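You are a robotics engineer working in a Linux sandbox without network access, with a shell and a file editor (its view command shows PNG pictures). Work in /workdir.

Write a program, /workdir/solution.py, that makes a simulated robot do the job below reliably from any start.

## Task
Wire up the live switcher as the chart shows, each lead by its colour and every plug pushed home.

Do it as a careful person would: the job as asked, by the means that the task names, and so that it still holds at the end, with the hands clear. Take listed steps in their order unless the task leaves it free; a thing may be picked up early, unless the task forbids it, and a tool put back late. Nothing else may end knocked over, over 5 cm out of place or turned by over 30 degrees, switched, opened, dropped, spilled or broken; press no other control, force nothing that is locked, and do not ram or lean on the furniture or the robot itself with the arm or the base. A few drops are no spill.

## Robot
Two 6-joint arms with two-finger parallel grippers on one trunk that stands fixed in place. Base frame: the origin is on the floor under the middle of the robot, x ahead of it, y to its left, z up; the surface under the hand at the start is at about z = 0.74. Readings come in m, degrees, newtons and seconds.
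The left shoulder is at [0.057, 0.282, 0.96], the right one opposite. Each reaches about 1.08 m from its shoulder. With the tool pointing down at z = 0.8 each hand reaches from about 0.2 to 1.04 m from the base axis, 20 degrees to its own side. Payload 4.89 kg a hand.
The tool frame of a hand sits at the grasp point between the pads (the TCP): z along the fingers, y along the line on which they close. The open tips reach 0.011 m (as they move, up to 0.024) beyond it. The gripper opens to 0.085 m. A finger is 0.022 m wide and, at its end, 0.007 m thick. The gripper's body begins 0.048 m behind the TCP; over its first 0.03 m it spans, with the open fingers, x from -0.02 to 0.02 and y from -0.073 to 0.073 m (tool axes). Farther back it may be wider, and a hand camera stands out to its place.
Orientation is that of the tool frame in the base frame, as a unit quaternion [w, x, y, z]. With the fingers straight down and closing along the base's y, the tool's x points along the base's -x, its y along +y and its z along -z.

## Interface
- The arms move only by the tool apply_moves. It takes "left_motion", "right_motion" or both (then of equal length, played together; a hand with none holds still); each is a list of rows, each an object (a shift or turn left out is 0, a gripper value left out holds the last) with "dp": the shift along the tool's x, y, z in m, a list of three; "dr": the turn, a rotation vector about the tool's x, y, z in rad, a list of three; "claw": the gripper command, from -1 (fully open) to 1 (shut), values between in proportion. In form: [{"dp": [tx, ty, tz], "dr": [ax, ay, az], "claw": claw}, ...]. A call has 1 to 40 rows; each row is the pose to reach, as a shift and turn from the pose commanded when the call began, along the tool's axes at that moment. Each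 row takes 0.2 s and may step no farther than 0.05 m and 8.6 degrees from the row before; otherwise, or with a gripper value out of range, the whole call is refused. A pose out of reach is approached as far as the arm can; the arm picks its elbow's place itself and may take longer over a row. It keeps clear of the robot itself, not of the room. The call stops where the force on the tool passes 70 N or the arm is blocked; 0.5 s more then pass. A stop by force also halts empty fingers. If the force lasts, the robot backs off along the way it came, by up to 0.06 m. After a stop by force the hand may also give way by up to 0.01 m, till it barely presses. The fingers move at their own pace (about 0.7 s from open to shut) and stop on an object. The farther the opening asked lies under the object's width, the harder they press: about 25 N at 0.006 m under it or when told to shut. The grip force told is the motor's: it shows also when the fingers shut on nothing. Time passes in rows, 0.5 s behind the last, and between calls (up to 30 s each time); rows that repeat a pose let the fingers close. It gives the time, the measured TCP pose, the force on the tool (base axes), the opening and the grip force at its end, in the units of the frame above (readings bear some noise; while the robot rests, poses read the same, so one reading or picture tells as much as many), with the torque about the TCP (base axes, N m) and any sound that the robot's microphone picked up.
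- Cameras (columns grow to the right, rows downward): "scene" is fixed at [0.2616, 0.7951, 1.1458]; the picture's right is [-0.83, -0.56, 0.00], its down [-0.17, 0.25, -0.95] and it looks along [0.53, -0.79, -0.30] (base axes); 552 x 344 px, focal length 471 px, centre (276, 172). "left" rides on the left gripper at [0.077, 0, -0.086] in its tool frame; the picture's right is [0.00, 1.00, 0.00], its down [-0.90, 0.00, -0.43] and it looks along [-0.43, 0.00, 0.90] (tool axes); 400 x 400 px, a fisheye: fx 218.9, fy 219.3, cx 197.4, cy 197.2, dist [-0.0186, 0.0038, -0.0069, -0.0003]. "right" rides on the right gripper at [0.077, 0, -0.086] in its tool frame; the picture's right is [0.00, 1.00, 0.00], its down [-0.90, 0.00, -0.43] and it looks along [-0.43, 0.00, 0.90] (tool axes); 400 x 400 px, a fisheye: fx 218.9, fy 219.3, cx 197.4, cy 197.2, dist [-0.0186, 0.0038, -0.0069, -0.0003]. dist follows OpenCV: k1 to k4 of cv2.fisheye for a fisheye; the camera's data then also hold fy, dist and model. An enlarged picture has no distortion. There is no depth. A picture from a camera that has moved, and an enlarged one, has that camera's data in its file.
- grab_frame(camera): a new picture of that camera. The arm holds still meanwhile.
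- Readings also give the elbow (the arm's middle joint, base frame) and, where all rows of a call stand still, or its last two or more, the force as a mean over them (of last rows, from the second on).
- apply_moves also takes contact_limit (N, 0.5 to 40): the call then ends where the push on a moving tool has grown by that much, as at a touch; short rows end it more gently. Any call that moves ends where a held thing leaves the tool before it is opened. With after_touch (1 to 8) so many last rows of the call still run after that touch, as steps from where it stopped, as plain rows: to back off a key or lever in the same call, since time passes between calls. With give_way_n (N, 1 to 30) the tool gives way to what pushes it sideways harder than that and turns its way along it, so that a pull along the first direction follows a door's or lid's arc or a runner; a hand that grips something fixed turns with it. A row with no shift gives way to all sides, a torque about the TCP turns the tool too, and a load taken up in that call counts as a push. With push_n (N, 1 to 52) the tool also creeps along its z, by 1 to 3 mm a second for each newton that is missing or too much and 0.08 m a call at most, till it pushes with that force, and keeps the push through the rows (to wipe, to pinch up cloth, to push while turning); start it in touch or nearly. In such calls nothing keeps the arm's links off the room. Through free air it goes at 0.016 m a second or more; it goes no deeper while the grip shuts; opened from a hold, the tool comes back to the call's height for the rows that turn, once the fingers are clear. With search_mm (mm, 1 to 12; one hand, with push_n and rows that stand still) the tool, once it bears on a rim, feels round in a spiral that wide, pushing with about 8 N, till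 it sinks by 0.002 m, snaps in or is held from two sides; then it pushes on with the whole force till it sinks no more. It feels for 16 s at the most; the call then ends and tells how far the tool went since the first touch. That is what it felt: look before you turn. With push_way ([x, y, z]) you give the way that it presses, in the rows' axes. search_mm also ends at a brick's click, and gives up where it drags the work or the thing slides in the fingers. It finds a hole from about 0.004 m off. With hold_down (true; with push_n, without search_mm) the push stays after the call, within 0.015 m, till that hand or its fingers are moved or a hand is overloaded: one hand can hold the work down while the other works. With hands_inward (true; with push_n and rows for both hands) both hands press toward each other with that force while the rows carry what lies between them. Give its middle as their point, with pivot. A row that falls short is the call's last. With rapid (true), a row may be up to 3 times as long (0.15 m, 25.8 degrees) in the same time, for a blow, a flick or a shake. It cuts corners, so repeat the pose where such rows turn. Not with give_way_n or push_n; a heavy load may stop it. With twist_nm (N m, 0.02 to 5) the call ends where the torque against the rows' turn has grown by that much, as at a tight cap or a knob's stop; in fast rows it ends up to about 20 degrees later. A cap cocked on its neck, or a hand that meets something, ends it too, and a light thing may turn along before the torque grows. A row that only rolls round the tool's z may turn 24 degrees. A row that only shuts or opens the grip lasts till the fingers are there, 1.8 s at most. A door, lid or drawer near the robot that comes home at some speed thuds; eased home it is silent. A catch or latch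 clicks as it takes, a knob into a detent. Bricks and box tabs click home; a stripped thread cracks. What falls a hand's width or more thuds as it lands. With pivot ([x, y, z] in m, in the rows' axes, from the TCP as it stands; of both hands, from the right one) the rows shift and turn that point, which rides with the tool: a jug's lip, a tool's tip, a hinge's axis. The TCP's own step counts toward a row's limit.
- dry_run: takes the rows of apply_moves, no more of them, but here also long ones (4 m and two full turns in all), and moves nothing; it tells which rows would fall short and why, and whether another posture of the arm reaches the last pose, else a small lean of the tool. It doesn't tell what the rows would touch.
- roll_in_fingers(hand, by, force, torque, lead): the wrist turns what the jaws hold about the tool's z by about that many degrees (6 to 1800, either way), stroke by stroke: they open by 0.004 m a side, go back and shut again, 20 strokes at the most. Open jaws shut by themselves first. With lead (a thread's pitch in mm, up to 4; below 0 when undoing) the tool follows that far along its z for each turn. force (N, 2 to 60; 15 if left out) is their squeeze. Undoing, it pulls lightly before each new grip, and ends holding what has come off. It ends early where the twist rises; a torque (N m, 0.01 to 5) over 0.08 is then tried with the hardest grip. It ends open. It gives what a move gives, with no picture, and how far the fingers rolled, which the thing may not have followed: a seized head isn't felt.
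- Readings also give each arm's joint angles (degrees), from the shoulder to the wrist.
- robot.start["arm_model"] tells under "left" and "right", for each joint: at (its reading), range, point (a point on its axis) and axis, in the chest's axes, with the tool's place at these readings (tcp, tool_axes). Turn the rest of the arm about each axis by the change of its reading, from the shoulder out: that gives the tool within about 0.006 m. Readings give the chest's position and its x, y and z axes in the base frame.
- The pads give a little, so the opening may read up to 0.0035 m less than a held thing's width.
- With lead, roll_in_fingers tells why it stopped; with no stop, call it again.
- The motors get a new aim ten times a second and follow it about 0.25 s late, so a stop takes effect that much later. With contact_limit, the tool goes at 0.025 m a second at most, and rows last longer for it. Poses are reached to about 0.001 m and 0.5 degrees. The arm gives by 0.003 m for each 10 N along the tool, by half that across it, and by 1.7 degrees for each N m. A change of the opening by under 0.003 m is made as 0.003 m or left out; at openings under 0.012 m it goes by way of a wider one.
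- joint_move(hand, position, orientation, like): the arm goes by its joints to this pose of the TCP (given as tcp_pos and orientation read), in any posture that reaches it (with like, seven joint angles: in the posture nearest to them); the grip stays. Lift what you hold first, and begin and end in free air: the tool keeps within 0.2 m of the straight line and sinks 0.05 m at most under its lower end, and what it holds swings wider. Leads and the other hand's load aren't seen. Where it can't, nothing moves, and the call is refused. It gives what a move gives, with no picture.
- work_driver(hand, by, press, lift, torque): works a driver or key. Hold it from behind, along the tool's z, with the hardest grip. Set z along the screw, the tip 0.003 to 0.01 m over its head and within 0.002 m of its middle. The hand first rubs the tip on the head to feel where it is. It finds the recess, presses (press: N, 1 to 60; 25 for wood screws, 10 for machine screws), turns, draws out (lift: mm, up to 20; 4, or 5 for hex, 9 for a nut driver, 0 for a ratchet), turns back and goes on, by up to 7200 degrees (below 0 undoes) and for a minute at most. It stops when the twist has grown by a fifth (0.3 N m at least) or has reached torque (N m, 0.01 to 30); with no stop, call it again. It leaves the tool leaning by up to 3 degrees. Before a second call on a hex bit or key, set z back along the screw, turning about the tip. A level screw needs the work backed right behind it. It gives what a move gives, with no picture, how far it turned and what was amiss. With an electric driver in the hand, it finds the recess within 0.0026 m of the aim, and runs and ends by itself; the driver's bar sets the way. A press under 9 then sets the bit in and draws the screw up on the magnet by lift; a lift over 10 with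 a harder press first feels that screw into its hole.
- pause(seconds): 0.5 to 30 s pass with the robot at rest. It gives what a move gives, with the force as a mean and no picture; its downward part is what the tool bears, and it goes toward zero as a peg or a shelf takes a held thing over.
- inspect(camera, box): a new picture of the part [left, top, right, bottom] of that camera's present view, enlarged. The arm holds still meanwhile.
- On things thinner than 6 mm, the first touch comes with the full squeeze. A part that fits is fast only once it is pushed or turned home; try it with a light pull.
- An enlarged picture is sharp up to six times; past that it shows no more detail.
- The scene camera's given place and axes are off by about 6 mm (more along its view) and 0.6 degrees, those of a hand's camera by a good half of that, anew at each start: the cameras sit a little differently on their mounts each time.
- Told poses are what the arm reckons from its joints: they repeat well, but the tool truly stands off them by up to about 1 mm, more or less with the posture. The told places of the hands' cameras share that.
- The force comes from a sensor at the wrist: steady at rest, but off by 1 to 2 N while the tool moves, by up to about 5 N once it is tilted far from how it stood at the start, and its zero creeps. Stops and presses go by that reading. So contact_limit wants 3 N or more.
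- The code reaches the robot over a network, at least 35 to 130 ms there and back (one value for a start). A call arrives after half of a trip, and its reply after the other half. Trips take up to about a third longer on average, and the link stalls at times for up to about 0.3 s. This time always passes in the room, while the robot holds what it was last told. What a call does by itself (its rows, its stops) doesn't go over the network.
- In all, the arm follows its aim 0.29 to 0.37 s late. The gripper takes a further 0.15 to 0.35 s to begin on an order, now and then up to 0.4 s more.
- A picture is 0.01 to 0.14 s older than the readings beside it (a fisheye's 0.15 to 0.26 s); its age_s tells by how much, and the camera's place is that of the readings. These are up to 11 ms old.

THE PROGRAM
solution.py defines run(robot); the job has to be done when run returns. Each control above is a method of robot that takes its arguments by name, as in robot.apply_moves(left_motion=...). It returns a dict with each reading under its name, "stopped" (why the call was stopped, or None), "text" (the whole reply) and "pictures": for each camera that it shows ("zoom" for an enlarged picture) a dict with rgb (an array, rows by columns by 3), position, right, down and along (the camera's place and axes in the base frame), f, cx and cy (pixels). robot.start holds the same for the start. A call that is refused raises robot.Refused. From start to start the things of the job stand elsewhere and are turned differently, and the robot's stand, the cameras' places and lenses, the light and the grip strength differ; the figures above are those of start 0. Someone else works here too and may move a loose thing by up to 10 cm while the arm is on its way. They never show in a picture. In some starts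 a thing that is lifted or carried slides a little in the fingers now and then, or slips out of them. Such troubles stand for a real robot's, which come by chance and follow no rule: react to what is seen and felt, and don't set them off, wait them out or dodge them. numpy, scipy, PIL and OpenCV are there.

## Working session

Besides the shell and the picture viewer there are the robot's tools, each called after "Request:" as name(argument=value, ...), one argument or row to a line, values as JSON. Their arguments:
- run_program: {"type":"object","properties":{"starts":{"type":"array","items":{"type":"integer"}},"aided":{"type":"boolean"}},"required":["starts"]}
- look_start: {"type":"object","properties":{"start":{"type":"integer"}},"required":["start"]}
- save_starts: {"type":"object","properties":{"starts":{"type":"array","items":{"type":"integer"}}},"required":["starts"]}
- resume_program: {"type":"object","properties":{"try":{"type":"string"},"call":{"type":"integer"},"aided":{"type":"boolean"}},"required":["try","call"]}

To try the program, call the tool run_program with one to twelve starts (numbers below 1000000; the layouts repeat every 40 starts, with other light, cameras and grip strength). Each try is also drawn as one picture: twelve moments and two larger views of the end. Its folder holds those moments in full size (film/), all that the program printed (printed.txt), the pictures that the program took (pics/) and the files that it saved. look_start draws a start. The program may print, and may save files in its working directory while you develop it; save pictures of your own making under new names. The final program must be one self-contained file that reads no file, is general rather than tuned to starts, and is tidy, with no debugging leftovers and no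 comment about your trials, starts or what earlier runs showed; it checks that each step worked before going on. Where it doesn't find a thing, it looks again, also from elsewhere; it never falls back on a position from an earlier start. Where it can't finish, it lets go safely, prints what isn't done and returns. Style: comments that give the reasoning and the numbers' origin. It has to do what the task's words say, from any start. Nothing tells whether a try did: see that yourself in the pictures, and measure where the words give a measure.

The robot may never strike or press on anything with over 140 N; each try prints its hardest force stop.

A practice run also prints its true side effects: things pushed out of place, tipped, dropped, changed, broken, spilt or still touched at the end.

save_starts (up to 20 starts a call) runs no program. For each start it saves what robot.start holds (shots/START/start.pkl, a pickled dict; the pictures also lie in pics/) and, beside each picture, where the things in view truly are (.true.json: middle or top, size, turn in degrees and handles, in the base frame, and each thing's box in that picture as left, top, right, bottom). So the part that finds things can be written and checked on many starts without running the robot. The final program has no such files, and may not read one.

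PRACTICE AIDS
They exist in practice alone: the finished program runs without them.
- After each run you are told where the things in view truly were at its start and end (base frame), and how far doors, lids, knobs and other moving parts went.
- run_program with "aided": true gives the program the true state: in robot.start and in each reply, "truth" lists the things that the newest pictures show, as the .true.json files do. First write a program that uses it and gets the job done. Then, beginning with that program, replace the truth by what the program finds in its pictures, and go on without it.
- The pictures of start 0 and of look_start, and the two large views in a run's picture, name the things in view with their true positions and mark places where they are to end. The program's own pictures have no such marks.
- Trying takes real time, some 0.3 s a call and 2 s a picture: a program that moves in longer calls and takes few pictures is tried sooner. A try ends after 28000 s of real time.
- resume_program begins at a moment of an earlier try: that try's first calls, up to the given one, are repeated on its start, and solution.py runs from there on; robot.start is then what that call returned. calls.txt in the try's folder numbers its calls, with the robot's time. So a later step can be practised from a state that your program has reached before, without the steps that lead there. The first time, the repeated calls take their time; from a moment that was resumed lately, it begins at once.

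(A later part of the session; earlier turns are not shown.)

View /workdir/runs/056_start30008/film.png

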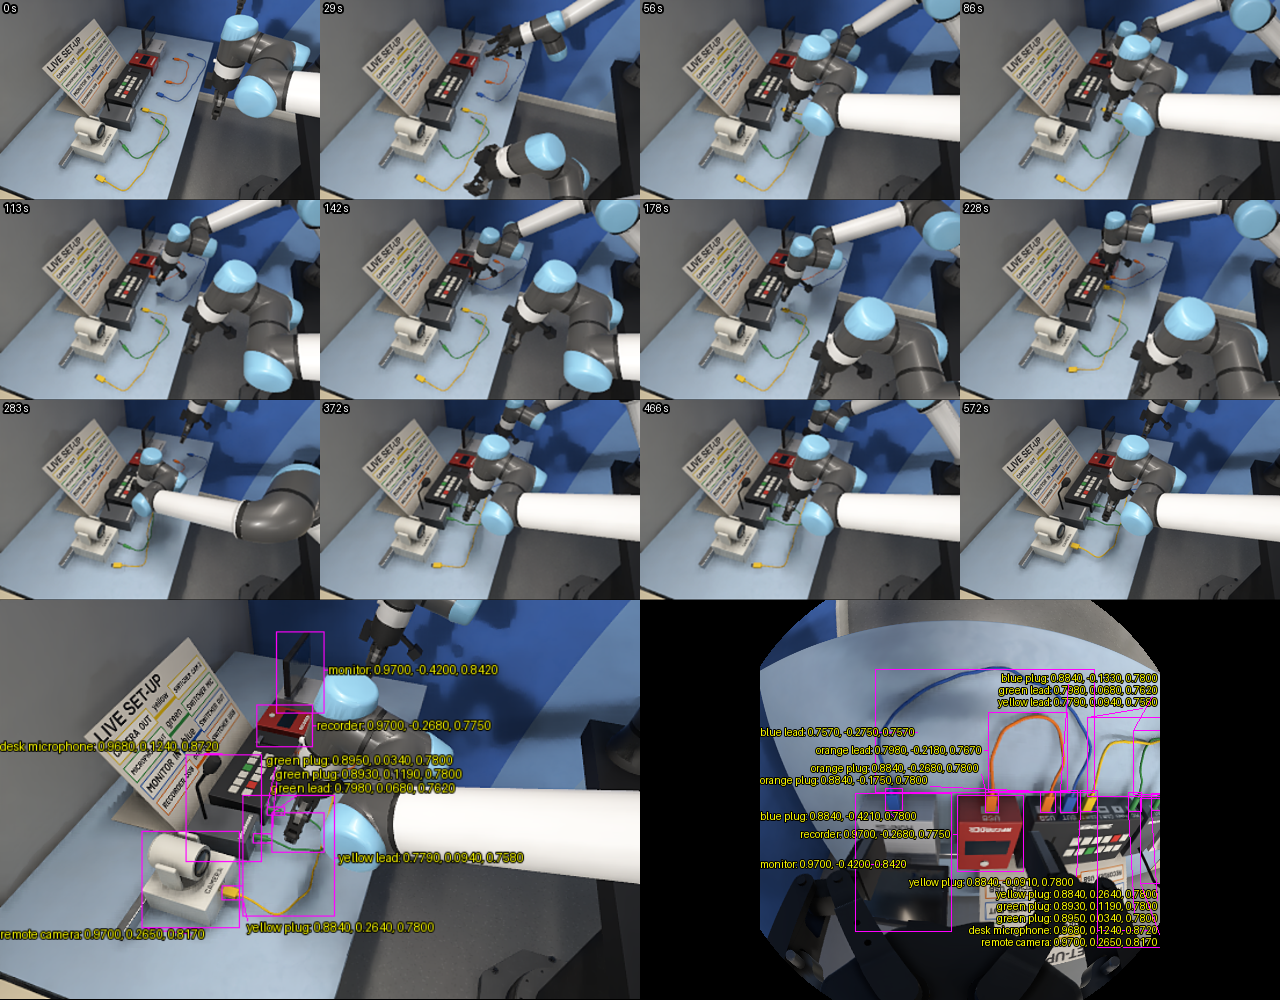

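Request:
run_program(
  starts=[30010,30011,30012,30013,30014,30015,30016,30017,30018,30019],
)

```text
start 30010: the program ran to its end; ended at 652 s after 354 calls; force stops 0; side effects: none; picture: runs/057_start30010/film.png
truly, at the start (base frame, m): yellow lead middle [0.684, 0.255, 0.744]; yellow plug middle [0.835, 0.426, 0.746], turned -100.0 degrees; yellow plug middle [0.764, 0.042, 0.746], turned -100.0 degrees; green lead middle [0.658, 0.192, 0.743]; green plug middle [0.716, 0.309, 0.747], turned -80.0 degrees; green plug middle [0.751, 0.102, 0.747], turned -80.0 degrees; blue lead middle [0.659, -0.275, 0.744]; blue plug middle [0.768, -0.083, 0.747], turned -92.0 degrees; blue plug middle [0.748, -0.472, 0.746], turned -92.0 degrees; orange lead middle [0.704, -0.113, 0.743]; orange plug middle [0.801, -0.036, 0.745], turned -109.0 degrees; orange plug middle [0.732, -0.234, 0.745], turned -109.0 degrees; monitor middle [0.919, -0.37, 0.842], turned -90.0 degrees; recorder middle [0.885, -0.218, 0.775], turned -91.0 degrees; remote camera middle [0.92, 0.315, 0.817], turned -90.0 degrees; desk microphone middle [0.911, 0.181, 0.872], turned -94.0 degrees
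truly, at the end (base frame, m): yellow lead middle [0.71, 0.135, 0.756]; yellow plug middle [0.834, 0.314, 0.78], turned -90.0 degrees; yellow plug middle [0.834, -0.041, 0.78], turned -90.0 degrees; green lead middle [0.747, 0.135, 0.771]; green plug middle [0.843, 0.185, 0.78], turned -94.0 degrees; green plug middle [0.845, 0.084, 0.78], turned -89.0 degrees; blue lead middle [0.707, -0.225, 0.758]; blue plug middle [0.834, -0.083, 0.78], turned -90.0 degrees; blue plug middle [0.834, -0.37, 0.78], turned -90.0 degrees; orange lead middle [0.748, -0.168, 0.768]; orange plug middle [0.834, -0.125, 0.78], turned -91.0 degrees; orange plug middle [0.834, -0.219, 0.78], turned -89.0 degrees; desk microphone middle [0.918, 0.18, 0.872], turned -93.0 degrees; remote camera middle [0.921, 0.315, 0.817], turned -90.0 degrees; recorder middle [0.92, -0.219, 0.775], turned -90.0 degrees; monitor middle [0.92, -0.37, 0.842], turned -90.0 degrees
chart: CAMERA OUT - yellow - SWITCHER CAM 2
chart: RECORDER USB - orange - SWITCHER USB
chart: MICROPHONE OUT - green - SWITCHER MIC
chart: MONITOR IN - blue - SWITCHER OUT
done: every plug is home

start 30011: the program ran to its end; ended at 579 s after 332 calls; force stops 0; side effects: none; picture: runs/057_start30011/film.png
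truly, at the start (base frame, m): yellow lead middle [0.691, 0.074, 0.743]; yellow plug middle [0.774, 0.276, 0.746], turned -86.0 degrees; yellow plug middle [0.804, -0.113, 0.746], turned -86.0 degrees; green lead middle [0.719, 0.114, 0.743]; green plug middle [0.785, 0.226, 0.747], turned -84.0 degrees; green plug middle [0.806, 0.017, 0.747], turned -84.0 degrees; blue lead middle [0.687, -0.37, 0.743]; blue plug middle [0.773, -0.17, 0.746], turned -87.0 degrees; blue plug middle [0.797, -0.559, 0.746], turned -87.0 degrees; orange lead middle [0.734, -0.296, 0.743]; orange plug middle [0.836, -0.226, 0.745], turned -114.0 degrees; orange plug middle [0.752, -0.419, 0.745], turned -114.0 degrees; remote camera middle [0.97, 0.215, 0.817], turned -90.0 degrees; desk microphone middle [0.97, 0.08, 0.872], turned -90.0 degrees; monitor middle [0.969, -0.47, 0.842], turned -90.0 degrees
truly, at the end (base frame, m): yellow lead middle [0.773, 0.036, 0.757]; yellow plug middle [0.884, 0.215, 0.78], turned -90.0 degrees; yellow plug middle [0.884, -0.141, 0.78], turned -90.0 degrees; green lead middle [0.797, 0.031, 0.771]; green plug middle [0.895, 0.08, 0.78], turned -90.0 degrees; green plug middle [0.895, -0.016, 0.78], turned -89.0 degrees; blue lead middle [0.756, -0.325, 0.757]; blue plug middle [0.884, -0.183, 0.78], turned -90.0 degrees; blue plug middle [0.883, -0.47, 0.779], turned -90.0 degrees; orange lead middle [0.798, -0.274, 0.768]; orange plug middle [0.884, -0.225, 0.78], turned -91.0 degrees; orange plug middle [0.884, -0.327, 0.78], turned -88.0 degrees; desk microphone middle [0.97, 0.08, 0.872], turned -90.0 degrees; remote camera middle [0.97, 0.215, 0.817], turned -90.0 degrees; recorder middle [0.97, -0.326, 0.775], turned -90.0 degrees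; monitor middle [0.969, -0.47, 0.842], turned -90.0 degrees
chart: CAMERA OUT - yellow - SWITCHER CAM 2
chart: RECORDER USB - orange - SWITCHER USB
chart: MICROPHONE OUT - green - SWITCHER MIC
chart: MONITOR IN - blue - SWITCHER OUT
done: every plug is home

start 30012: the program ran to its end; ended at 610 s after 353 calls; force stops 0; side effects: none; picture: runs/057_start30012/film.png
truly, at the start (base frame, m): yellow lead middle [0.631, 0.126, 0.743]; yellow plug middle [0.7, 0.333, 0.746], turned -82.0 degrees; yellow plug middle [0.756, -0.053, 0.746], turned -82.0 degrees; green lead middle [0.692, 0.094, 0.743]; green plug middle [0.752, 0.21, 0.747], turned -81.0 degrees; green plug middle [0.784, 0.002, 0.747], turned -81.0 degrees; blue lead middle [0.691, -0.309, 0.743]; blue plug middle [0.801, -0.121, 0.746], turned -94.0 degrees; blue plug middle [0.776, -0.51, 0.746], turned -94.0 degrees; orange lead middle [0.709, -0.314, 0.743]; orange plug middle [0.762, -0.202, 0.745], turned -83.0 degrees; orange plug middle [0.787, -0.41, 0.745], turned -83.0 degrees; desk microphone middle [0.907, 0.124, 0.872], turned -89.0 degrees
truly, at the end (base frame, m): yellow lead middle [0.723, 0.087, 0.757]; yellow plug middle [0.834, 0.265, 0.78], turned -90.0 degrees; yellow plug middle [0.834, -0.091, 0.78], turned -90.0 degrees; green lead middle [0.744, 0.074, 0.77]; green plug middle [0.839, 0.122, 0.78], turned -89.0 degrees; green plug middle [0.845, 0.035, 0.78], turned -90.0 degrees; blue lead middle [0.707, -0.275, 0.758]; blue plug middle [0.834, -0.133, 0.78], turned -90.0 degrees; blue plug middle [0.834, -0.42, 0.78], turned -90.0 degrees; orange lead middle [0.738, -0.217, 0.769]; orange plug middle [0.834, -0.174, 0.78], turned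 -91.0 degrees; orange plug middle [0.812, -0.272, 0.78], turned -87.0 degrees; recorder middle [0.898, -0.268, 0.775], turned -88.0 degrees; desk microphone middle [0.914, 0.124, 0.872], turned -89.0 degrees; remote camera middle [0.92, 0.265, 0.817], turned -90.0 degrees; monitor middle [0.921, -0.42, 0.842], turned -90.0 degrees
chart: CAMERA OUT - yellow - SWITCHER CAM 2
chart: RECORDER USB - orange - SWITCHER USB
chart: MICROPHONE OUT - green - SWITCHER MIC
chart: MONITOR IN - blue - SWITCHER OUT
done: every plug is home

start 30013: the program ran to its end; ended at 648 s after 377 calls; force stops 0; side effects: none; picture: runs/057_start30013/film.png
truly, at the start (base frame, m): yellow lead middle [0.699, 0.219, 0.743]; yellow plug middle [0.796, 0.414, 0.746], turned -91.0 degrees; yellow plug middle [0.798, 0.025, 0.746], turned -91.0 degrees; green lead middle [0.701, 0.136, 0.745]; green plug middle [0.674, 0.256, 0.748], turned -44.0 degrees; green plug middle [0.827, 0.142, 0.747], turned -32.0 degrees; blue lead middle [0.678, -0.228, 0.743]; blue plug middle [0.784, -0.038, 0.746], turned -93.0 degrees; blue plug middle [0.766, -0.428, 0.746], turned -93.0 degrees; orange lead middle [0.702, -0.245, 0.743]; orange plug middle [0.777, -0.147, 0.745], turned -95.0 degrees; orange plug middle [0.758, -0.356, 0.745], turned -95.0 degrees; remote camera middle [0.92, 0.315, 0.817], turned -90.0 degrees; desk microphone middle [0.92, 0.18, 0.872], turned -90.0 degrees; monitor middle [0.903, -0.375, 0.842], turned -94.0 degrees; recorder middle [0.919, -0.225, 0.775], turned -90.0 degrees
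truly, at the end (base frame, m): yellow lead middle [0.723, 0.136, 0.757]; yellow plug middle [0.834, 0.314, 0.78], turned -90.0 degrees; yellow plug middle [0.834, -0.041, 0.78], turned -90.0 degrees; green lead middle [0.748, 0.131, 0.766]; green plug middle [0.845, 0.18, 0.78], turned -91.0 degrees; green plug middle [0.845, 0.084, 0.78], turned -90.0 degrees; blue lead middle [0.698, -0.219, 0.758]; blue plug middle [0.834, -0.083, 0.78], turned -90.0 degrees; blue plug middle [0.818, -0.37, 0.78], turned -94.0 degrees; orange lead middle [0.749, -0.172, 0.767]; orange plug middle [0.834, -0.125, 0.78], turned -91.0 degrees; orange plug middle [0.834, -0.226, 0.78], turned -90.0 degrees; monitor middle [0.904, -0.375, 0.842], turned -94.0 degrees; desk microphone middle [0.921, 0.18, 0.872], turned -90.0 degrees; remote camera middle [0.92, 0.315, 0.817], turned -90.0 degrees; recorder middle [0.92, -0.225, 0.775], turned -90.0 degrees
chart: CAMERA OUT - yellow - SWITCHER CAM 2
chart: RECORDER USB - orange - SWITCHER USB
chart: MICROPHONE OUT - green - SWITCHER MIC
chart: MONITOR IN - blue - SWITCHER OUT
done: every plug is home

start 30014: the program ran to its end; ended at 591 s after 333 calls; force stops 0; side effects: none; picture: runs/057_start30014/film.png
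truly, at the start (base frame, m): yellow lead middle [0.718, 0.156, 0.743]; yellow plug middle [0.849, 0.33, 0.746], turned -100.0 degrees; yellow plug middle [0.78, -0.054, 0.746], turned -100.0 degrees; green lead middle [0.743, 0.099, 0.743]; green plug middle [0.798, 0.217, 0.747], turned -79.0 degrees; green plug middle [0.837, 0.01, 0.747], turned -79.0 degrees; blue lead middle [0.696, -0.308, 0.743]; blue plug middle [0.779, -0.106, 0.746], turned -86.0 degrees; blue plug middle [0.808, -0.495, 0.746], turned -86.0 degrees; orange lead middle [0.75, -0.287, 0.743]; orange plug middle [0.808, -0.178, 0.745], turned -86.0 degrees; orange plug middle [0.823, -0.388, 0.745], turned -86.0 degrees; monitor middle [0.956, -0.431, 0.842], turned -91.0 degrees; recorder middle [0.967, -0.273, 0.775], turned -89.0 degrees
truly, at the end (base frame, m): yellow lead middle [0.773, 0.087, 0.757]; yellow plug middle [0.885, 0.265, 0.78], turned -90.0 degrees; yellow plug middle [0.884, -0.091, 0.78], turned -90.0 degrees; green lead middle [0.781, 0.062, 0.77]; green plug middle [0.859, 0.121, 0.78], turned -86.0 degrees; green plug middle [0.895, 0.034, 0.78], turned -89.0 degrees; blue lead middle [0.752, -0.277, 0.758]; blue plug middle [0.884, -0.133, 0.78], turned -90.0 degrees; blue plug middle [0.871, -0.429, 0.78], turned -91.0 degrees; orange lead middle [0.798, -0.221, 0.768]; orange plug middle [0.884, -0.175, 0.78], turned -91.0 degrees; orange plug middle [0.884, -0.273, 0.78], turned -90.0 degrees; desk microphone middle [0.934, 0.127, 0.872], turned -85.0 degrees; remote camera middle [0.971, 0.265, 0.817], turned -90.0 degrees; monitor middle [0.957, -0.431, 0.842], turned -91.0 degrees; recorder middle [0.97, -0.273, 0.775], turned -90.0 degrees
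chart: CAMERA OUT - yellow - SWITCHER CAM 2
chart: RECORDER USB - orange - SWITCHER USB
chart: MICROPHONE OUT - green - SWITCHER MIC
chart: MONITOR IN - blue - SWITCHER OUT
done: every plug is home

start 30015: the program ran to its end; ended at 580 s after 327 calls; force stops 0; side effects: none; picture: runs/057_start30015/film.png
truly, at the start (base frame, m): yellow lead middle [0.621, 0.191, 0.743]; yellow plug middle [0.757, 0.361, 0.746], turned -102.0 degrees; yellow plug middle [0.677, -0.02, 0.746], turned -102.0 degrees; green lead middle [0.67, 0.18, 0.743]; green plug middle [0.753, 0.28, 0.747], turned -93.0 degrees; green plug middle [0.741, 0.071, 0.747], turned -93.0 degrees; blue lead middle [0.653, -0.214, 0.743]; blue plug middle [0.783, -0.023, 0.746], turned -94.0 degrees; blue plug middle [0.754, -0.412, 0.746], turned -94.0 degrees; orange lead middle [0.67, -0.182, 0.743]; orange plug middle [0.765, -0.103, 0.745], turned -108.0 degrees; orange plug middle [0.7, -0.302, 0.745], turned -108.0 degrees; remote camera middle [0.92, 0.315, 0.817], turned -90.0 degrees; desk microphone middle [0.92, 0.18, 0.872], turned -90.0 degrees; monitor middle [0.917, -0.375, 0.842], turned -93.0 degrees; recorder middle [0.906, -0.216, 0.775], turned -90.0 degrees
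truly, at the end (base frame, m): yellow lead middle [0.724, 0.137, 0.757]; yellow plug middle [0.835, 0.315, 0.78], turned -90.0 degrees; yellow plug middle [0.834, -0.041, 0.78], turned -90.0 degrees; green lead middle [0.748, 0.131, 0.769]; green plug middle [0.845, 0.18, 0.78], turned -90.0 degrees; green plug middle [0.845, 0.084, 0.78], turned -90.0 degrees; blue lead middle [0.696, -0.227, 0.757]; blue plug middle [0.834, -0.083, 0.779], turned -90.0 degrees; blue plug middle [0.831, -0.37, 0.78], turned -93.0 degrees; orange lead middle [0.742, -0.164, 0.768]; orange plug middle [0.834, -0.125, 0.78], turned -91.0 degrees; orange plug middle [0.823, -0.215, 0.78], turned -90.0 degrees; recorder middle [0.909, -0.216, 0.775], turned -90.0 degrees; desk microphone middle [0.921, 0.179, 0.872], turned -90.0 degrees; remote camera middle [0.921, 0.315, 0.817], turned -90.0 degrees; monitor middle [0.917, -0.375, 0.842], turned -93.0 degrees
chart: CAMERA OUT - yellow - SWITCHER CAM 2
chart: RECORDER USB - orange - SWITCHER USB
chart: MICROPHONE OUT - green - SWITCHER MIC
chart: MONITOR IN - blue - SWITCHER OUT
done: every plug is home

start 30016: the program ran to its end; ended at 599 s after 359 calls; force stops 0; side effects: none; picture: runs/057_start30016/film.png
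truly, at the start (base frame, m): yellow lead middle [0.694, 0.244, 0.744]; yellow plug middle [0.814, 0.427, 0.746], turned -97.0 degrees; yellow plug middle [0.766, 0.04, 0.746], turned -96.0 degrees; green lead middle [0.642, 0.218, 0.746]; green plug middle [0.71, 0.323, 0.748], turned -90.0 degrees; green plug middle [0.73, 0.127, 0.747], turned -81.0 degrees; blue lead middle [0.676, -0.221, 0.743]; blue plug middle [0.763, -0.022, 0.746], turned -87.0 degrees; blue plug middle [0.781, -0.412, 0.746], turned -88.0 degrees; orange lead middle [0.665, -0.236, 0.747]; orange plug middle [0.708, -0.132, 0.746], turned -86.0 degrees; orange plug middle [0.756, -0.298, 0.745], turned -58.0 degrees; remote camera middle [0.919, 0.321, 0.817], turned -91.0 degrees; monitor middle [0.919, -0.37, 0.842], turned -90.0 degrees; desk microphone middle [0.92, 0.18, 0.872], turned -90.0 degrees; recorder middle [0.893, -0.223, 0.775], turned -92.0 degrees
truly, at the end (base frame, m): yellow lead middle [0.732, 0.146, 0.758]; yellow plug middle [0.833, 0.322, 0.78], turned -92.0 degrees; yellow plug middle [0.834, -0.041, 0.78], turned -90.0 degrees; green lead middle [0.75, 0.128, 0.762]; green plug middle [0.845, 0.179, 0.78], turned -90.0 degrees; green plug middle [0.845, 0.085, 0.78], turned -89.0 degrees; blue lead middle [0.707, -0.225, 0.758]; blue plug middle [0.834, -0.083, 0.78], turned -90.0 degrees; blue plug middle [0.834, -0.37, 0.78], turned -90.0 degrees; orange lead middle [0.748, -0.169, 0.768]; orange plug middle [0.834, -0.125, 0.78], turned -91.0 degrees; orange plug middle [0.833, -0.222, 0.78], turned -91.0 degrees; desk microphone middle [0.92, 0.179, 0.872], turned -90.0 degrees; remote camera middle [0.919, 0.321, 0.817], turned -91.0 degrees; recorder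 middle [0.919, -0.224, 0.775], turned -91.0 degrees; monitor middle [0.92, -0.37, 0.842], turned -90.0 degrees
chart: CAMERA OUT - yellow - SWITCHER CAM 2
chart: RECORDER USB - orange - SWITCHER USB
chart: MICROPHONE OUT - green - SWITCHER MIC
chart: MONITOR IN - blue - SWITCHER OUT
done: every plug is home

start 30017: the program ran to its end; ended at 583 s after 345 calls; force stops 0; side effects: none; picture: runs/057_start30017/film.png
truly, at the start (base frame, m): yellow lead middle [0.61, 0.188, 0.743]; yellow plug middle [0.729, 0.371, 0.746], turned -96.0 degrees; yellow plug middle [0.687, -0.017, 0.746], turned -96.0 degrees; green lead middle [0.694, 0.136, 0.743]; green plug middle [0.763, 0.246, 0.747], turned -86.0 degrees; green plug middle [0.778, 0.037, 0.747], turned -86.0 degrees; blue lead middle [0.663, -0.294, 0.743]; blue plug middle [0.729, -0.085, 0.746], turned -81.0 degrees; blue plug middle [0.793, -0.47, 0.746], turned -81.0 degrees; orange lead middle [0.69, -0.251, 0.743]; orange plug middle [0.785, -0.173, 0.745], turned -109.0 degrees; orange plug middle [0.719, -0.373, 0.745], turned -110.0 degrees; monitor middle [0.906, -0.374, 0.842], turned -90.0 degrees; recorder middle [0.919, -0.225, 0.775], turned -90.0 degrees; remote camera middle [0.917, 0.321, 0.817], turned -89.0 degrees; desk microphone middle [0.914, 0.183, 0.872], turned -83.0 degrees
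truly, at the end (base frame, m): yellow lead middle [0.723, 0.138, 0.757]; yellow plug middle [0.832, 0.319, 0.78], turned -89.0 degrees; yellow plug middle [0.834, -0.041, 0.78], turned -90.0 degrees; green lead middle [0.745, 0.122, 0.77]; green plug middle [0.841, 0.174, 0.78], turned -84.0 degrees; green plug middle [0.845, 0.085, 0.78], turned -90.0 degrees; blue lead middle [0.701, -0.224, 0.758]; blue plug middle [0.834, -0.083, 0.78], turned -90.0 degrees; blue plug middle [0.821, -0.373, 0.78], turned -90.0 degrees; orange lead middle [0.748, -0.173, 0.769]; orange plug middle [0.834, -0.125, 0.78], turned -91.0 degrees; orange plug middle [0.834, -0.225, 0.78], turned -90.0 degrees; desk microphone middle [0.916, 0.183, 0.872], turned -83.0 degrees; monitor middle [0.907, -0.374, 0.842], turned -90.0 degrees; remote camera middle [0.918, 0.321, 0.817], turned -89.0 degrees; recorder middle [0.92, -0.225, 0.775], turned -90.0 degrees
chart: CAMERA OUT - yellow - SWITCHER CAM 2
chart: RECORDER USB - orange - SWITCHER USB
chart: MICROPHONE OUT - green - SWITCHER MIC
chart: MONITOR IN - blue - SWITCHER OUT
done: every plug is home

start 30018: the program ran to its end; ended at 566 s after 329 calls; force stops 0; side effects: none; picture: runs/057_start30018/film.png
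truly, at the start (base frame, m): yellow lead middle [0.625, 0.194, 0.743]; yellow plug middle [0.686, 0.404, 0.746], turned -79.0 degrees; yellow plug middle [0.758, 0.021, 0.746], turned -79.0 degrees; green lead middle [0.675, 0.219, 0.743]; green plug middle [0.756, 0.321, 0.747], turned -92.0 degrees; green plug middle [0.748, 0.111, 0.747], turned -92.0 degrees; blue lead middle [0.616, -0.229, 0.743]; blue plug middle [0.76, -0.064, 0.746], turned -104.0 degrees; blue plug middle [0.663, -0.442, 0.746], turned -104.0 degrees; orange lead middle [0.686, -0.244, 0.743]; orange plug middle [0.75, -0.137, 0.745], turned -89.0 degrees; orange plug middle [0.755, -0.347, 0.745], turned -89.0 degrees; desk microphone middle [0.92, 0.18, 0.872], turned -90.0 degrees; remote camera middle [0.917, 0.305, 0.817], turned -92.0 degrees; recorder middle [0.919, -0.225, 0.775], turned -90.0 degrees; monitor middle [0.919, -0.37, 0.842], turned -90.0 degrees
truly, at the end (base frame, m): yellow lead middle [0.721, 0.135, 0.757]; yellow plug middle [0.832, 0.308, 0.78], turned -92.0 degrees; yellow plug middle [0.834, -0.041, 0.78], turned -90.0 degrees; green lead middle [0.747, 0.131, 0.771]; green plug middle [0.845, 0.18, 0.78], turned -90.0 degrees; green plug middle [0.845, 0.084, 0.78], turned -90.0 degrees; blue lead middle [0.707, -0.225, 0.758]; blue plug middle [0.834, -0.083, 0.78], turned -90.0 degrees; blue plug middle [0.833, -0.37, 0.78], turned -90.0 degrees; orange lead middle [0.748, -0.173, 0.768]; orange plug middle [0.834, -0.125, 0.78], turned -91.0 degrees; orange plug middle [0.834, -0.226, 0.78], turned -89.0 degrees; remote camera middle [0.918, 0.305, 0.817], turned -92.0 degrees; desk microphone middle [0.921, 0.18, 0.872], turned -90.0 degrees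; recorder middle [0.92, -0.225, 0.775], turned -90.0 degrees; monitor middle [0.919, -0.37, 0.842], turned -90.0 degrees
chart: CAMERA OUT - yellow - SWITCHER CAM 2
chart: RECORDER USB - orange - SWITCHER USB
chart: MICROPHONE OUT - green - SWITCHER MIC
chart: MONITOR IN - blue - SWITCHER OUT
done: every plug is home

start 30019: the program ran to its end; ended at 586 s after 322 calls; force stops 0; side effects: none; picture: runs/057_start30019/film.png
truly, at the start (base frame, m): yellow lead middle [0.588, 0.135, 0.724]; yellow plug middle [0.686, 0.326, 0.748], turned -87.0 degrees; yellow plug middle [0.684, -0.06, 0.748], turned -95.0 degrees; green lead middle [0.716, 0.142, 0.743]; green plug middle [0.788, 0.25, 0.747], turned -88.0 degrees; green plug middle [0.797, 0.04, 0.747], turned -88.0 degrees; blue lead middle [0.69, -0.352, 0.744]; blue plug middle [0.783, -0.156, 0.746], turned -91.0 degrees; blue plug middle [0.784, -0.546, 0.746], turned -90.0 degrees; orange lead middle [0.69, -0.31, 0.744]; orange plug middle [0.742, -0.205, 0.746], turned -89.0 degrees; orange plug middle [0.771, -0.404, 0.745], turned -83.0 degrees; monitor middle [0.919, -0.42, 0.842], turned -90.0 degrees; recorder middle [0.907, -0.268, 0.775], turned -91.0 degrees
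truly, at the end (base frame, m): yellow lead middle [0.723, 0.087, 0.757]; yellow plug middle [0.835, 0.265, 0.78], turned -90.0 degrees; yellow plug middle [0.834, -0.091, 0.78], turned -90.0 degrees; green lead middle [0.736, 0.066, 0.769]; green plug middle [0.819, 0.124, 0.78], turned -84.0 degrees; green plug middle [0.845, 0.035, 0.78], turned -90.0 degrees; blue lead middle [0.714, -0.294, 0.756]; blue plug middle [0.834, -0.133, 0.78], turned -90.0 degrees; blue plug middle [0.834, -0.42, 0.78], turned -90.0 degrees; orange lead middle [0.745, -0.218, 0.763]; orange plug middle [0.834, -0.175, 0.78], turned -91.0 degrees; orange plug middle [0.825, -0.267, 0.78], turned -91.0 degrees; desk microphone middle [0.895, 0.132, 0.872], turned -84.0 degrees; recorder middle [0.911, -0.268, 0.775], turned -91.0 degrees; remote camera middle [0.921, 0.265, 0.817], turned -90.0 degrees; monitor middle [0.92, -0.42, 0.842], turned -90.0 degrees
chart: CAMERA OUT - yellow - SWITCHER CAM 2
chart: RECORDER USB - orange - SWITCHER USB
chart: MICROPHONE OUT - green - SWITCHER MIC
chart: MONITOR IN - blue - SWITCHER OUT
done: every plug is home
```

Request:
run_program(
  starts=[30020,30021,30022,30023,30024,30025,30026,30027,30028,30029],
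)

```text
start 30020: the program ran to its end; ended at 599 s after 328 calls; force stops 0; side effects: none; picture: runs/058_start30020/film.png
truly, at the start (base frame, m): yellow lead middle [0.706, 0.177, 0.743]; yellow plug middle [0.85, 0.342, 0.746], turned -103.0 degrees; yellow plug middle [0.76, -0.037, 0.746], turned -104.0 degrees; green lead middle [0.707, 0.149, 0.743]; green plug middle [0.796, 0.243, 0.747], turned -98.0 degrees; green plug middle [0.767, 0.035, 0.747], turned -97.0 degrees; blue lead middle [0.664, -0.283, 0.743]; blue plug middle [0.747, -0.081, 0.746], turned -86.0 degrees; blue plug middle [0.776, -0.47, 0.746], turned -86.0 degrees; orange lead middle [0.743, -0.26, 0.743]; orange plug middle [0.844, -0.187, 0.745], turned -112.0 degrees; orange plug middle [0.765, -0.382, 0.745], turned -112.0 degrees; recorder middle [0.969, -0.275, 0.775], turned -90.0 degrees; monitor middle [0.969, -0.42, 0.842], turned -90.0 degrees; switcher middle [0.966, -0.067, 0.78], turned -90.0 degrees
truly, at the end (base frame, m): yellow lead middle [0.772, 0.088, 0.757]; yellow plug middle [0.884, 0.264, 0.78], turned -90.0 degrees; yellow plug middle [0.884, -0.088, 0.78], turned -90.0 degrees; green lead middle [0.795, 0.074, 0.77]; green plug middle [0.892, 0.122, 0.78], turned -86.0 degrees; green plug middle [0.895, 0.038, 0.78], turned -89.0 degrees; blue lead middle [0.758, -0.273, 0.758]; blue plug middle [0.884, -0.13, 0.78], turned -90.0 degrees; blue plug middle [0.884, -0.421, 0.78], turned -90.0 degrees; orange lead middle [0.799, -0.221, 0.768]; orange plug middle [0.884, -0.171, 0.78], turned -91.0 degrees; orange plug middle [0.884, -0.275, 0.78], turned -89.0 degrees; desk microphone middle [0.967, 0.128, 0.872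], turned -85.0 degrees; remote camera middle [0.97, 0.265, 0.817], turned -90.0 degrees; recorder middle [0.97, -0.275, 0.775], turned -90.0 degrees; monitor middle [0.97, -0.42, 0.842], turned -90.0 degrees
chart: CAMERA OUT - yellow - SWITCHER CAM 2
chart: RECORDER USB - orange - SWITCHER USB
chart: MICROPHONE OUT - green - SWITCHER MIC
chart: MONITOR IN - blue - SWITCHER OUT
done: every plug is home

start 30021: the program ran to its end; ended at 571 s after 332 calls; force stops 0; side effects: none; picture: runs/058_start30021/film.png
truly, at the start (base frame, m): yellow lead middle [0.61, 0.119, 0.743]; yellow plug middle [0.705, 0.316, 0.746], turned -89.0 degrees; yellow plug middle [0.713, -0.074, 0.746], turned -89.0 degrees; green lead middle [0.663, 0.137, 0.743]; green plug middle [0.74, 0.242, 0.747], turned -90.0 degrees; green plug middle [0.738, 0.032, 0.747], turned -90.0 degrees; blue lead middle [0.681, -0.291, 0.744]; blue plug middle [0.78, -0.083, 0.746], turned -92.0 degrees; blue plug middle [0.762, -0.472, 0.746], turned -93.0 degrees; orange lead middle [0.686, -0.252, 0.744]; orange plug middle [0.789, -0.185, 0.745], turned -115.0 degrees; orange plug middle [0.704, -0.374, 0.746], turned -113.0 degrees; monitor middle [0.902, -0.425, 0.842], turned -92.0 degrees; desk microphone middle [0.92, 0.13, 0.872], turned -90.0 degrees
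truly, at the end (base frame, m): yellow lead middle [0.723, 0.087, 0.757]; yellow plug middle [0.834, 0.265, 0.78], turned -90.0 degrees; yellow plug middle [0.834, -0.091, 0.78], turned -90.0 degrees; green lead middle [0.747, 0.081, 0.77]; green plug middle [0.845, 0.13, 0.78], turned -90.0 degrees; green plug middle [0.845, 0.035, 0.78], turned -90.0 degrees; blue lead middle [0.71, -0.308, 0.758]; blue plug middle [0.834, -0.133, 0.78], turned -90.0 degrees; blue plug middle [0.818, -0.422, 0.78], turned -92.0 degrees; orange lead middle [0.749, -0.221, 0.766]; orange plug middle [0.834, -0.175, 0.78], turned -91.0 degrees; orange plug middle [0.834, -0.275, 0.78], turned -89.0 degrees; monitor middle [0.904, -0.425, 0.842], turned -92.0 degrees; desk microphone middle [0.92, 0.13, 0.872], turned -90.0 degrees; remote camera middle [0.92, 0.265, 0.817], turned -90.0 degrees; recorder middle [0.92, -0.275, 0.775], turned -90.0 degrees
chart: CAMERA OUT - yellow - SWITCHER CAM 2
chart: RECORDER USB - orange - SWITCHER USB
chart: MICROPHONE OUT - green - SWITCHER MIC
chart: MONITOR IN - blue - SWITCHER OUT
done: every plug is home

start 30022: the program ran to its end; ended at 573 s after 321 calls; force stops 0; side effects: none; picture: runs/058_start30022/film.png
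truly, at the start (base frame, m): yellow lead middle [0.638, 0.174, 0.743]; yellow plug middle [0.712, 0.38, 0.746], turned -83.0 degrees; yellow plug middle [0.761, -0.007, 0.746], turned -83.0 degrees; green lead middle [0.682, 0.215, 0.743]; green plug middle [0.789, 0.288, 0.747], turned -109.0 degrees; green plug middle [0.719, 0.09, 0.747], turned -109.0 degrees; blue lead middle [0.62, -0.248, 0.743]; blue plug middle [0.674, -0.037, 0.746], turned -78.0 degrees; blue plug middle [0.757, -0.418, 0.746], turned -78.0 degrees; orange lead middle [0.727, -0.171, 0.743]; orange plug middle [0.793, -0.066, 0.745], turned -90.0 degrees; orange plug middle [0.792, -0.276, 0.745], turned -90.0 degrees; remote camera middle [0.92, 0.315, 0.817], turned -90.0 degrees; desk microphone middle [0.916, 0.175, 0.872], turned -85.0 degrees; recorder middle [0.919, -0.225, 0.775], turned -90.0 degrees; monitor middle [0.919, -0.37, 0.842], turned -90.0 degrees
truly, at the end (base frame, m): yellow lead middle [0.724, 0.135, 0.757]; yellow plug middle [0.834, 0.314, 0.78], turned -90.0 degrees; yellow plug middle [0.834, -0.044, 0.78], turned -90.0 degrees; green lead middle [0.745, 0.119, 0.77]; green plug middle [0.842, 0.167, 0.78], turned -85.0 degrees; green plug middle [0.844, 0.082, 0.78], turned -89.0 degrees; blue lead middle [0.707, -0.227, 0.757]; blue plug middle [0.834, -0.086, 0.78], turned -90.0 degrees; blue plug middle [0.834, -0.37, 0.78], turned -90.0 degrees; orange lead middle [0.748, -0.174, 0.768]; orange plug middle [0.834, -0.128, 0.78], turned -91.0 degrees; orange plug middle [0.834, -0.225, 0.78], turned -90.0 degrees; desk microphone middle [0.917, 0.174, 0.872], turned -85.0 degrees; remote camera middle [0.92, 0.315, 0.817], turned -90.0 degrees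; monitor middle [0.92, -0.37, 0.842], turned -90.0 degrees; recorder middle [0.92, -0.225, 0.775], turned -90.0 degrees
chart: CAMERA OUT - yellow - SWITCHER CAM 2
chart: RECORDER USB - orange - SWITCHER USB
chart: MICROPHONE OUT - green - SWITCHER MIC
chart: MONITOR IN - blue - SWITCHER OUT
done: every plug is home

start 30023: the program ran to its end; ended at 565 s after 329 calls; force stops 0; side effects: none; picture: runs/058_start30023/film.png
truly, at the start (base frame, m): yellow lead middle [0.654, 0.135, 0.743]; yellow plug middle [0.694, 0.35, 0.746], turned -74.0 degrees; yellow plug middle [0.803, -0.025, 0.746], turned -74.0 degrees; green lead middle [0.692, 0.14, 0.743]; green plug middle [0.781, 0.235, 0.747], turned -97.0 degrees; green plug middle [0.754, 0.026, 0.747], turned -97.0 degrees; blue lead middle [0.624, -0.308, 0.743]; blue plug middle [0.708, -0.107, 0.746], turned -86.0 degrees; blue plug middle [0.736, -0.496, 0.746], turned -86.0 degrees; orange lead middle [0.694, -0.306, 0.743]; orange plug middle [0.747, -0.193, 0.745], turned -83.0 degrees; orange plug middle [0.773, -0.402, 0.745], turned -83.0 degrees; desk microphone middle [0.902, 0.123, 0.872], turned -88.0 degrees; remote camera middle [0.916, 0.27, 0.817], turned -90.0 degrees
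truly, at the end (base frame, m): yellow lead middle [0.725, 0.09, 0.758]; yellow plug middle [0.833, 0.271, 0.78], turned -90.0 degrees; yellow plug middle [0.834, -0.091, 0.78], turned -90.0 degrees; green lead middle [0.747, 0.075, 0.769]; green plug middle [0.844, 0.122, 0.78], turned -89.0 degrees; green plug middle [0.845, 0.035, 0.78], turned -90.0 degrees; blue lead middle [0.701, -0.273, 0.758]; blue plug middle [0.834, -0.133, 0.78], turned -90.0 degrees; blue plug middle [0.821, -0.423, 0.78], turned -92.0 degrees; orange lead middle [0.749, -0.223, 0.768]; orange plug middle [0.834, -0.175, 0.78], turned -91.0 degrees; orange plug middle [0.834, -0.276, 0.78], turned -90.0 degrees; monitor middle [0.907, -0.426, 0.842], turned -92.0 degrees; desk microphone middle [0.919, 0.124, 0.872], turned -88.0 degrees; remote camera middle [0.919, 0.27, 0.817], turned -90.0 degrees; recorder middle [0.92, -0.275, 0.775], turned -90.0 degrees
chart: CAMERA OUT - yellow - SWITCHER CAM 2
chart: RECORDER USB - orange - SWITCHER USB
chart: MICROPHONE OUT - green - SWITCHER MIC
chart: MONITOR IN - blue - SWITCHER OUT
done: every plug is home

start 30024: the program ran to its end; ended at 574 s after 329 calls; force stops 0; side effects: none; picture: runs/058_start30024/film.png
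truly, at the start (base frame, m): yellow lead middle [0.692, 0.133, 0.743]; yellow plug middle [0.767, 0.338, 0.746], turned -83.0 degrees; yellow plug middle [0.812, -0.049, 0.746], turned -83.0 degrees; green lead middle [0.741, 0.149, 0.743]; green plug middle [0.843, 0.229, 0.747], turned -105.0 degrees; green plug middle [0.787, 0.027, 0.747], turned -105.0 degrees; blue lead middle [0.722, -0.325, 0.743]; blue plug middle [0.834, -0.139, 0.746], turned -95.0 degrees; blue plug middle [0.804, -0.527, 0.746], turned -94.0 degrees; orange lead middle [0.769, -0.315, 0.743]; orange plug middle [0.817, -0.2, 0.745], turned -81.0 degrees; orange plug middle [0.852, -0.407, 0.745], turned -81.0 degrees; recorder middle [0.969, -0.275, 0.775], turned -90.0 degrees
truly, at the end (base frame, m): yellow lead middle [0.774, 0.087, 0.757]; yellow plug middle [0.885, 0.265, 0.78], turned -90.0 degrees; yellow plug middle [0.884, -0.091, 0.78], turned -90.0 degrees; green lead middle [0.799, 0.081, 0.764]; green plug middle [0.895, 0.13, 0.78], turned -90.0 degrees; green plug middle [0.895, 0.034, 0.78], turned -90.0 degrees; blue lead middle [0.757, -0.274, 0.757]; blue plug middle [0.884, -0.133, 0.78], turned -90.0 degrees; blue plug middle [0.884, -0.42, 0.78], turned -90.0 degrees; orange lead middle [0.798, -0.223, 0.769]; orange plug middle [0.884, -0.175, 0.78], turned -91.0 degrees; orange plug middle [0.884, -0.275, 0.78], turned -90.0 degrees; desk microphone middle [0.971, 0.129, 0.872], turned -90.0 degrees; remote camera middle [0.971, 0.265, 0.817], turned -90.0 degrees; recorder middle [0.97, -0.275, 0.775], turned -90.0 degrees; monitor middle [0.97, -0.42, 0.842], turned -90.0 degrees
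chart: CAMERA OUT - yellow - SWITCHER CAM 2
chart: RECORDER USB - orange - SWITCHER USB
chart: MICROPHONE OUT - green - SWITCHER MIC
chart: MONITOR IN - blue - SWITCHER OUT
done: every plug is home

start 30025: the program ran to its end; ended at 629 s after 348 calls; force stops 0; side effects: none; picture: runs/058_start30025/film.png
truly, at the start (base frame, m): yellow lead middle [0.692, 0.289, 0.743]; yellow plug middle [0.809, 0.473, 0.746], turned -96.0 degrees; yellow plug middle [0.771, 0.085, 0.746], turned -96.0 degrees; green lead middle [0.694, 0.232, 0.743]; green plug middle [0.772, 0.336, 0.747], turned -91.0 degrees; green plug middle [0.769, 0.126, 0.747], turned -91.0 degrees; blue lead middle [0.691, -0.165, 0.744]; blue plug middle [0.774, 0.026, 0.746], turned -93.0 degrees; blue plug middle [0.796, -0.361, 0.746], turned -90.0 degrees; orange lead middle [0.684, -0.106, 0.744]; orange plug middle [0.784, -0.033, 0.745], turned -112.0 degrees; orange plug middle [0.707, -0.226, 0.746], turned -111.0 degrees; recorder middle [0.919, -0.175, 0.775], turned -90.0 degrees; monitor middle [0.919, -0.32, 0.842], turned -90.0 degrees
truly, at the end (base frame, m): yellow lead middle [0.723, 0.188, 0.757]; yellow plug middle [0.832, 0.371, 0.78], turned -87.0 degrees; yellow plug middle [0.834, 0.008, 0.78], turned -90.0 degrees; green lead middle [0.741, 0.173, 0.77]; green plug middle [0.831, 0.222, 0.78], turned -91.0 degrees; green plug middle [0.845, 0.134, 0.78], turned -90.0 degrees; blue lead middle [0.714, -0.198, 0.759]; blue plug middle [0.834, -0.033, 0.78], turned -90.0 degrees; blue plug middle [0.834, -0.32, 0.78], turned -90.0 degrees; orange lead middle [0.749, -0.12, 0.767]; orange plug middle [0.834, -0.075, 0.78], turned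 -91.0 degrees; orange plug middle [0.834, -0.175, 0.78], turned -90.0 degrees; desk microphone middle [0.907, 0.221, 0.872], turned -91.0 degrees; remote camera middle [0.918, 0.375, 0.817], turned -87.0 degrees; recorder middle [0.92, -0.175, 0.775], turned -90.0 degrees; monitor middle [0.92, -0.32, 0.842], turned -90.0 degrees
chart: CAMERA OUT - yellow - SWITCHER CAM 2
chart: RECORDER USB - orange - SWITCHER USB
chart: MICROPHONE OUT - green - SWITCHER MIC
chart: MONITOR IN - blue - SWITCHER OUT
done: every plug is home

start 30026: the program ran to its end; ended at 640 s after 389 calls; force stops 0; side effects: none; picture: runs/058_start30026/film.png
truly, at the start (base frame, m): yellow lead middle [0.663, 0.228, 0.743]; yellow plug middle [0.72, 0.439, 0.746], turned -78.0 degrees; yellow plug middle [0.799, 0.057, 0.746], turned -78.0 degrees; green lead middle [0.69, 0.237, 0.743]; green plug middle [0.78, 0.331, 0.747], turned -98.0 degrees; green plug middle [0.752, 0.123, 0.747], turned -98.0 degrees; blue lead middle [0.651, -0.269, 0.743]; blue plug middle [0.742, -0.071, 0.746], turned -88.0 degrees; blue plug middle [0.754, -0.461, 0.746], turned -88.0 degrees; orange lead middle [0.725, -0.246, 0.743]; orange plug middle [0.786, -0.139, 0.745], turned -87.0 degrees; orange plug middle [0.796, -0.348, 0.745], turned -87.0 degrees; recorder middle [0.882, -0.221, 0.775], turned -87.0 degrees; monitor middle [0.919, -0.37, 0.842], turned -90.0 degrees; switcher middle [0.919, -0.02, 0.78], turned -90.0 degrees
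truly, at the end (base frame, m): yellow lead middle [0.721, 0.134, 0.757]; yellow plug middle [0.833, 0.309, 0.78], turned -90.0 degrees; yellow plug middle [0.834, -0.041, 0.78], turned -90.0 degrees; green lead middle [0.747, 0.131, 0.77]; green plug middle [0.845, 0.179, 0.78], turned -90.0 degrees; green plug middle [0.845, 0.084, 0.78], turned -90.0 degrees; blue lead middle [0.707, -0.225, 0.758]; blue plug middle [0.834, -0.083, 0.78], turned -90.0 degrees; blue plug middle [0.834, -0.371, 0.78], turned -90.0 degrees; orange lead middle [0.731, -0.166, 0.768]; orange plug middle [0.834, -0.125, 0.78], turned -91.0 degrees; orange plug middle [0.796, -0.226, 0.78], turned -87.0 degrees; recorder middle [0.882, -0.221, 0.775], turned -87.0 degrees; remote camera middle [0.919, 0.31, 0.817], turned -90.0 degrees; desk microphone middle [0.92, 0.179, 0.872], turned -90.0 degrees; monitor middle [0.92, -0.37, 0.842], turned -90.0 degrees
chart: CAMERA OUT - yellow - SWITCHER CAM 2
chart: RECORDER USB - orange - SWITCHER USB
chart: MICROPHONE OUT - green - SWITCHER MIC
chart: MONITOR IN - blue - SWITCHER OUT
once more, as the left hand was stopped in row 13 (left hand): the held thing left the tool
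done: every plug is home

start 30027: the program ran to its end; ended at 594 s after 333 calls; force stops 0; side effects: none; picture: runs/058_start30027/film.png
truly, at the start (base frame, m): yellow lead middle [0.606, 0.17, 0.743]; yellow plug middle [0.696, 0.37, 0.746], turned -87.0 degrees; yellow plug middle [0.713, -0.02, 0.746], turned -87.0 degrees; green lead middle [0.707, 0.137, 0.743]; green plug middle [0.78, 0.245, 0.747], turned -88.0 degrees; green plug middle [0.788, 0.035, 0.747], turned -88.0 degrees; blue lead middle [0.633, -0.247, 0.743]; blue plug middle [0.75, -0.063, 0.746], turned -96.0 degrees; blue plug middle [0.711, -0.451, 0.746], turned -96.0 degrees; orange lead middle [0.695, -0.229, 0.743]; orange plug middle [0.793, -0.154, 0.745], turned -110.0 degrees; orange plug middle [0.72, -0.351, 0.745], turned -110.0 degrees; monitor middle [0.908, -0.388, 0.842], turned -98.0 degrees; recorder middle [0.919, -0.225, 0.775], turned -90.0 degrees
truly, at the end (base frame, m): yellow lead middle [0.724, 0.137, 0.757]; yellow plug middle [0.835, 0.315, 0.78], turned -90.0 degrees; yellow plug middle [0.834, -0.041, 0.78], turned -90.0 degrees; green lead middle [0.747, 0.131, 0.772]; green plug middle [0.845, 0.18, 0.78], turned -90.0 degrees; green plug middle [0.845, 0.084, 0.78], turned -90.0 degrees; blue lead middle [0.701, -0.219, 0.758]; blue plug middle [0.834, -0.083, 0.78], turned -90.0 degrees; blue plug middle [0.823, -0.375, 0.78], turned -98.0 degrees; orange lead middle [0.748, -0.173, 0.768]; orange plug middle [0.834, -0.125, 0.78], turned -91.0 degrees; orange plug middle [0.834, -0.225, 0.78], turned -90.0 degrees; desk microphone middle [0.921, 0.18, 0.872], turned -90.0 degrees; remote camera middle [0.921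, 0.315, 0.817], turned -90.0 degrees; monitor middle [0.908, -0.388, 0.842], turned -98.0 degrees; recorder middle [0.92, -0.225, 0.775], turned -90.0 degrees
chart: CAMERA OUT - yellow - SWITCHER CAM 2
chart: RECORDER USB - orange - SWITCHER USB
chart: MICROPHONE OUT - green - SWITCHER MIC
chart: MONITOR IN - blue - SWITCHER OUT
done: every plug is home

start 30028: the program ran to its end; ended at 627 s after 337 calls; force stops 0; side effects: none; picture: runs/058_start30028/film.png
truly, at the start (base frame, m): yellow lead middle [0.654, 0.179, 0.743]; yellow plug middle [0.708, 0.39, 0.746], turned -78.0 degrees; yellow plug middle [0.792, 0.009, 0.746], turned -78.0 degrees; green lead middle [0.675, 0.182, 0.743]; green plug middle [0.736, 0.297, 0.747], turned -82.0 degrees; green plug middle [0.766, 0.089, 0.747], turned -82.0 degrees; blue lead middle [0.702, -0.224, 0.744]; blue plug middle [0.799, -0.044, 0.746], turned -102.0 degrees; blue plug middle [0.777, -0.434, 0.746], turned -98.0 degrees; orange lead middle [0.711, -0.209, 0.744]; orange plug middle [0.812, -0.139, 0.745], turned -112.0 degrees; orange plug middle [0.739, -0.325, 0.746], turned -106.0 degrees; monitor middle [0.919, -0.37, 0.842], turned -90.0 degrees; recorder middle [0.919, -0.225, 0.775], turned -90.0 degrees
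truly, at the end (base frame, m): yellow lead middle [0.723, 0.137, 0.757]; yellow plug middle [0.834, 0.314, 0.78], turned -90.0 degrees; yellow plug middle [0.834, -0.041, 0.78], turned -90.0 degrees; green lead middle [0.744, 0.126, 0.771]; green plug middle [0.839, 0.178, 0.78], turned -87.0 degrees; green plug middle [0.845, 0.084, 0.78], turned -90.0 degrees; blue lead middle [0.714, -0.247, 0.759]; blue plug middle [0.834, -0.083, 0.78], turned -90.0 degrees; blue plug middle [0.833, -0.371, 0.78], turned -90.0 degrees; orange lead middle [0.748, -0.17, 0.769]; orange plug middle [0.834, -0.125, 0.78], turned -91.0 degrees; orange plug middle [0.834, -0.225, 0.78], turned -90.0 degrees; desk microphone middle [0.915, 0.181, 0.872], turned -87.0 degrees; remote camera middle [0.92, 0.315, 0.817], turned -90.0 degrees; recorder middle [0.92, -0.225, 0.775], turned -90.0 degrees; monitor middle [0.919, -0.37, 0.842], turned -90.0 degrees
chart: CAMERA OUT - yellow - SWITCHER CAM 2
chart: RECORDER USB - orange - SWITCHER USB
chart: MICROPHONE OUT - green - SWITCHER MIC
chart: MONITOR IN - blue - SWITCHER OUT
done: every plug is home

start 30029: the program ran to its end; ended at 568 s after 316 calls; force stops 0; side effects: none; picture: runs/058_start30029/film.png
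truly, at the start (base frame, m): yellow lead middle [0.66, 0.188, 0.743]; yellow plug middle [0.786, 0.366, 0.746], turned -98.0 degrees; yellow plug middle [0.729, -0.02, 0.746], turned -98.0 degrees; green lead middle [0.681, 0.12, 0.743]; green plug middle [0.755, 0.227, 0.747], turned -88.0 degrees; green plug middle [0.76, 0.017, 0.747], turned -89.0 degrees; blue lead middle [0.611, -0.26, 0.743]; blue plug middle [0.706, -0.063, 0.746], turned -89.0 degrees; blue plug middle [0.712, -0.453, 0.746], turned -89.0 degrees; orange lead middle [0.667, -0.266, 0.743]; orange plug middle [0.76, -0.184, 0.745], turned -106.0 degrees; orange plug middle [0.701, -0.386, 0.745], turned -106.0 degrees; recorder middle [0.919, -0.275, 0.775], turned -90.0 degrees; monitor middle [0.904, -0.429, 0.842], turned -94.0 degrees
truly, at the end (base frame, m): yellow lead middle [0.726, 0.091, 0.757]; yellow plug middle [0.833, 0.273, 0.78], turned -90.0 degrees; yellow plug middle [0.834, -0.091, 0.78], turned -90.0 degrees; green lead middle [0.741, 0.069, 0.769]; green plug middle [0.832, 0.118, 0.78], turned -89.0 degrees; green plug middle [0.845, 0.034, 0.78], turned -90.0 degrees; blue lead middle [0.7, -0.272, 0.758]; blue plug middle [0.834, -0.133, 0.78], turned -90.0 degrees; blue plug middle [0.819, -0.424, 0.78], turned -93.0 degrees; orange lead middle [0.749, -0.223, 0.768]; orange plug middle [0.834, -0.175, 0.78], turned -91.0 degrees; orange plug middle [0.834, -0.275, 0.78], turned -89.0 degrees; desk microphone middle [0.907, 0.119, 0.872], turned -89.0 degrees; monitor middle [0.905, -0.429, 0.842], turned -93.0 degrees; recorder middle [0.92, -0.275, 0.775], turned -90.0 degrees; remote camera middle [0.919, 0.273, 0.817], turned -90.0 degrees
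chart: CAMERA OUT - yellow - SWITCHER CAM 2
chart: RECORDER USB - orange - SWITCHER USB
chart: MICROPHONE OUT - green - SWITCHER MIC
chart: MONITOR IN - blue - SWITCHER OUT
done: every plug is home
```

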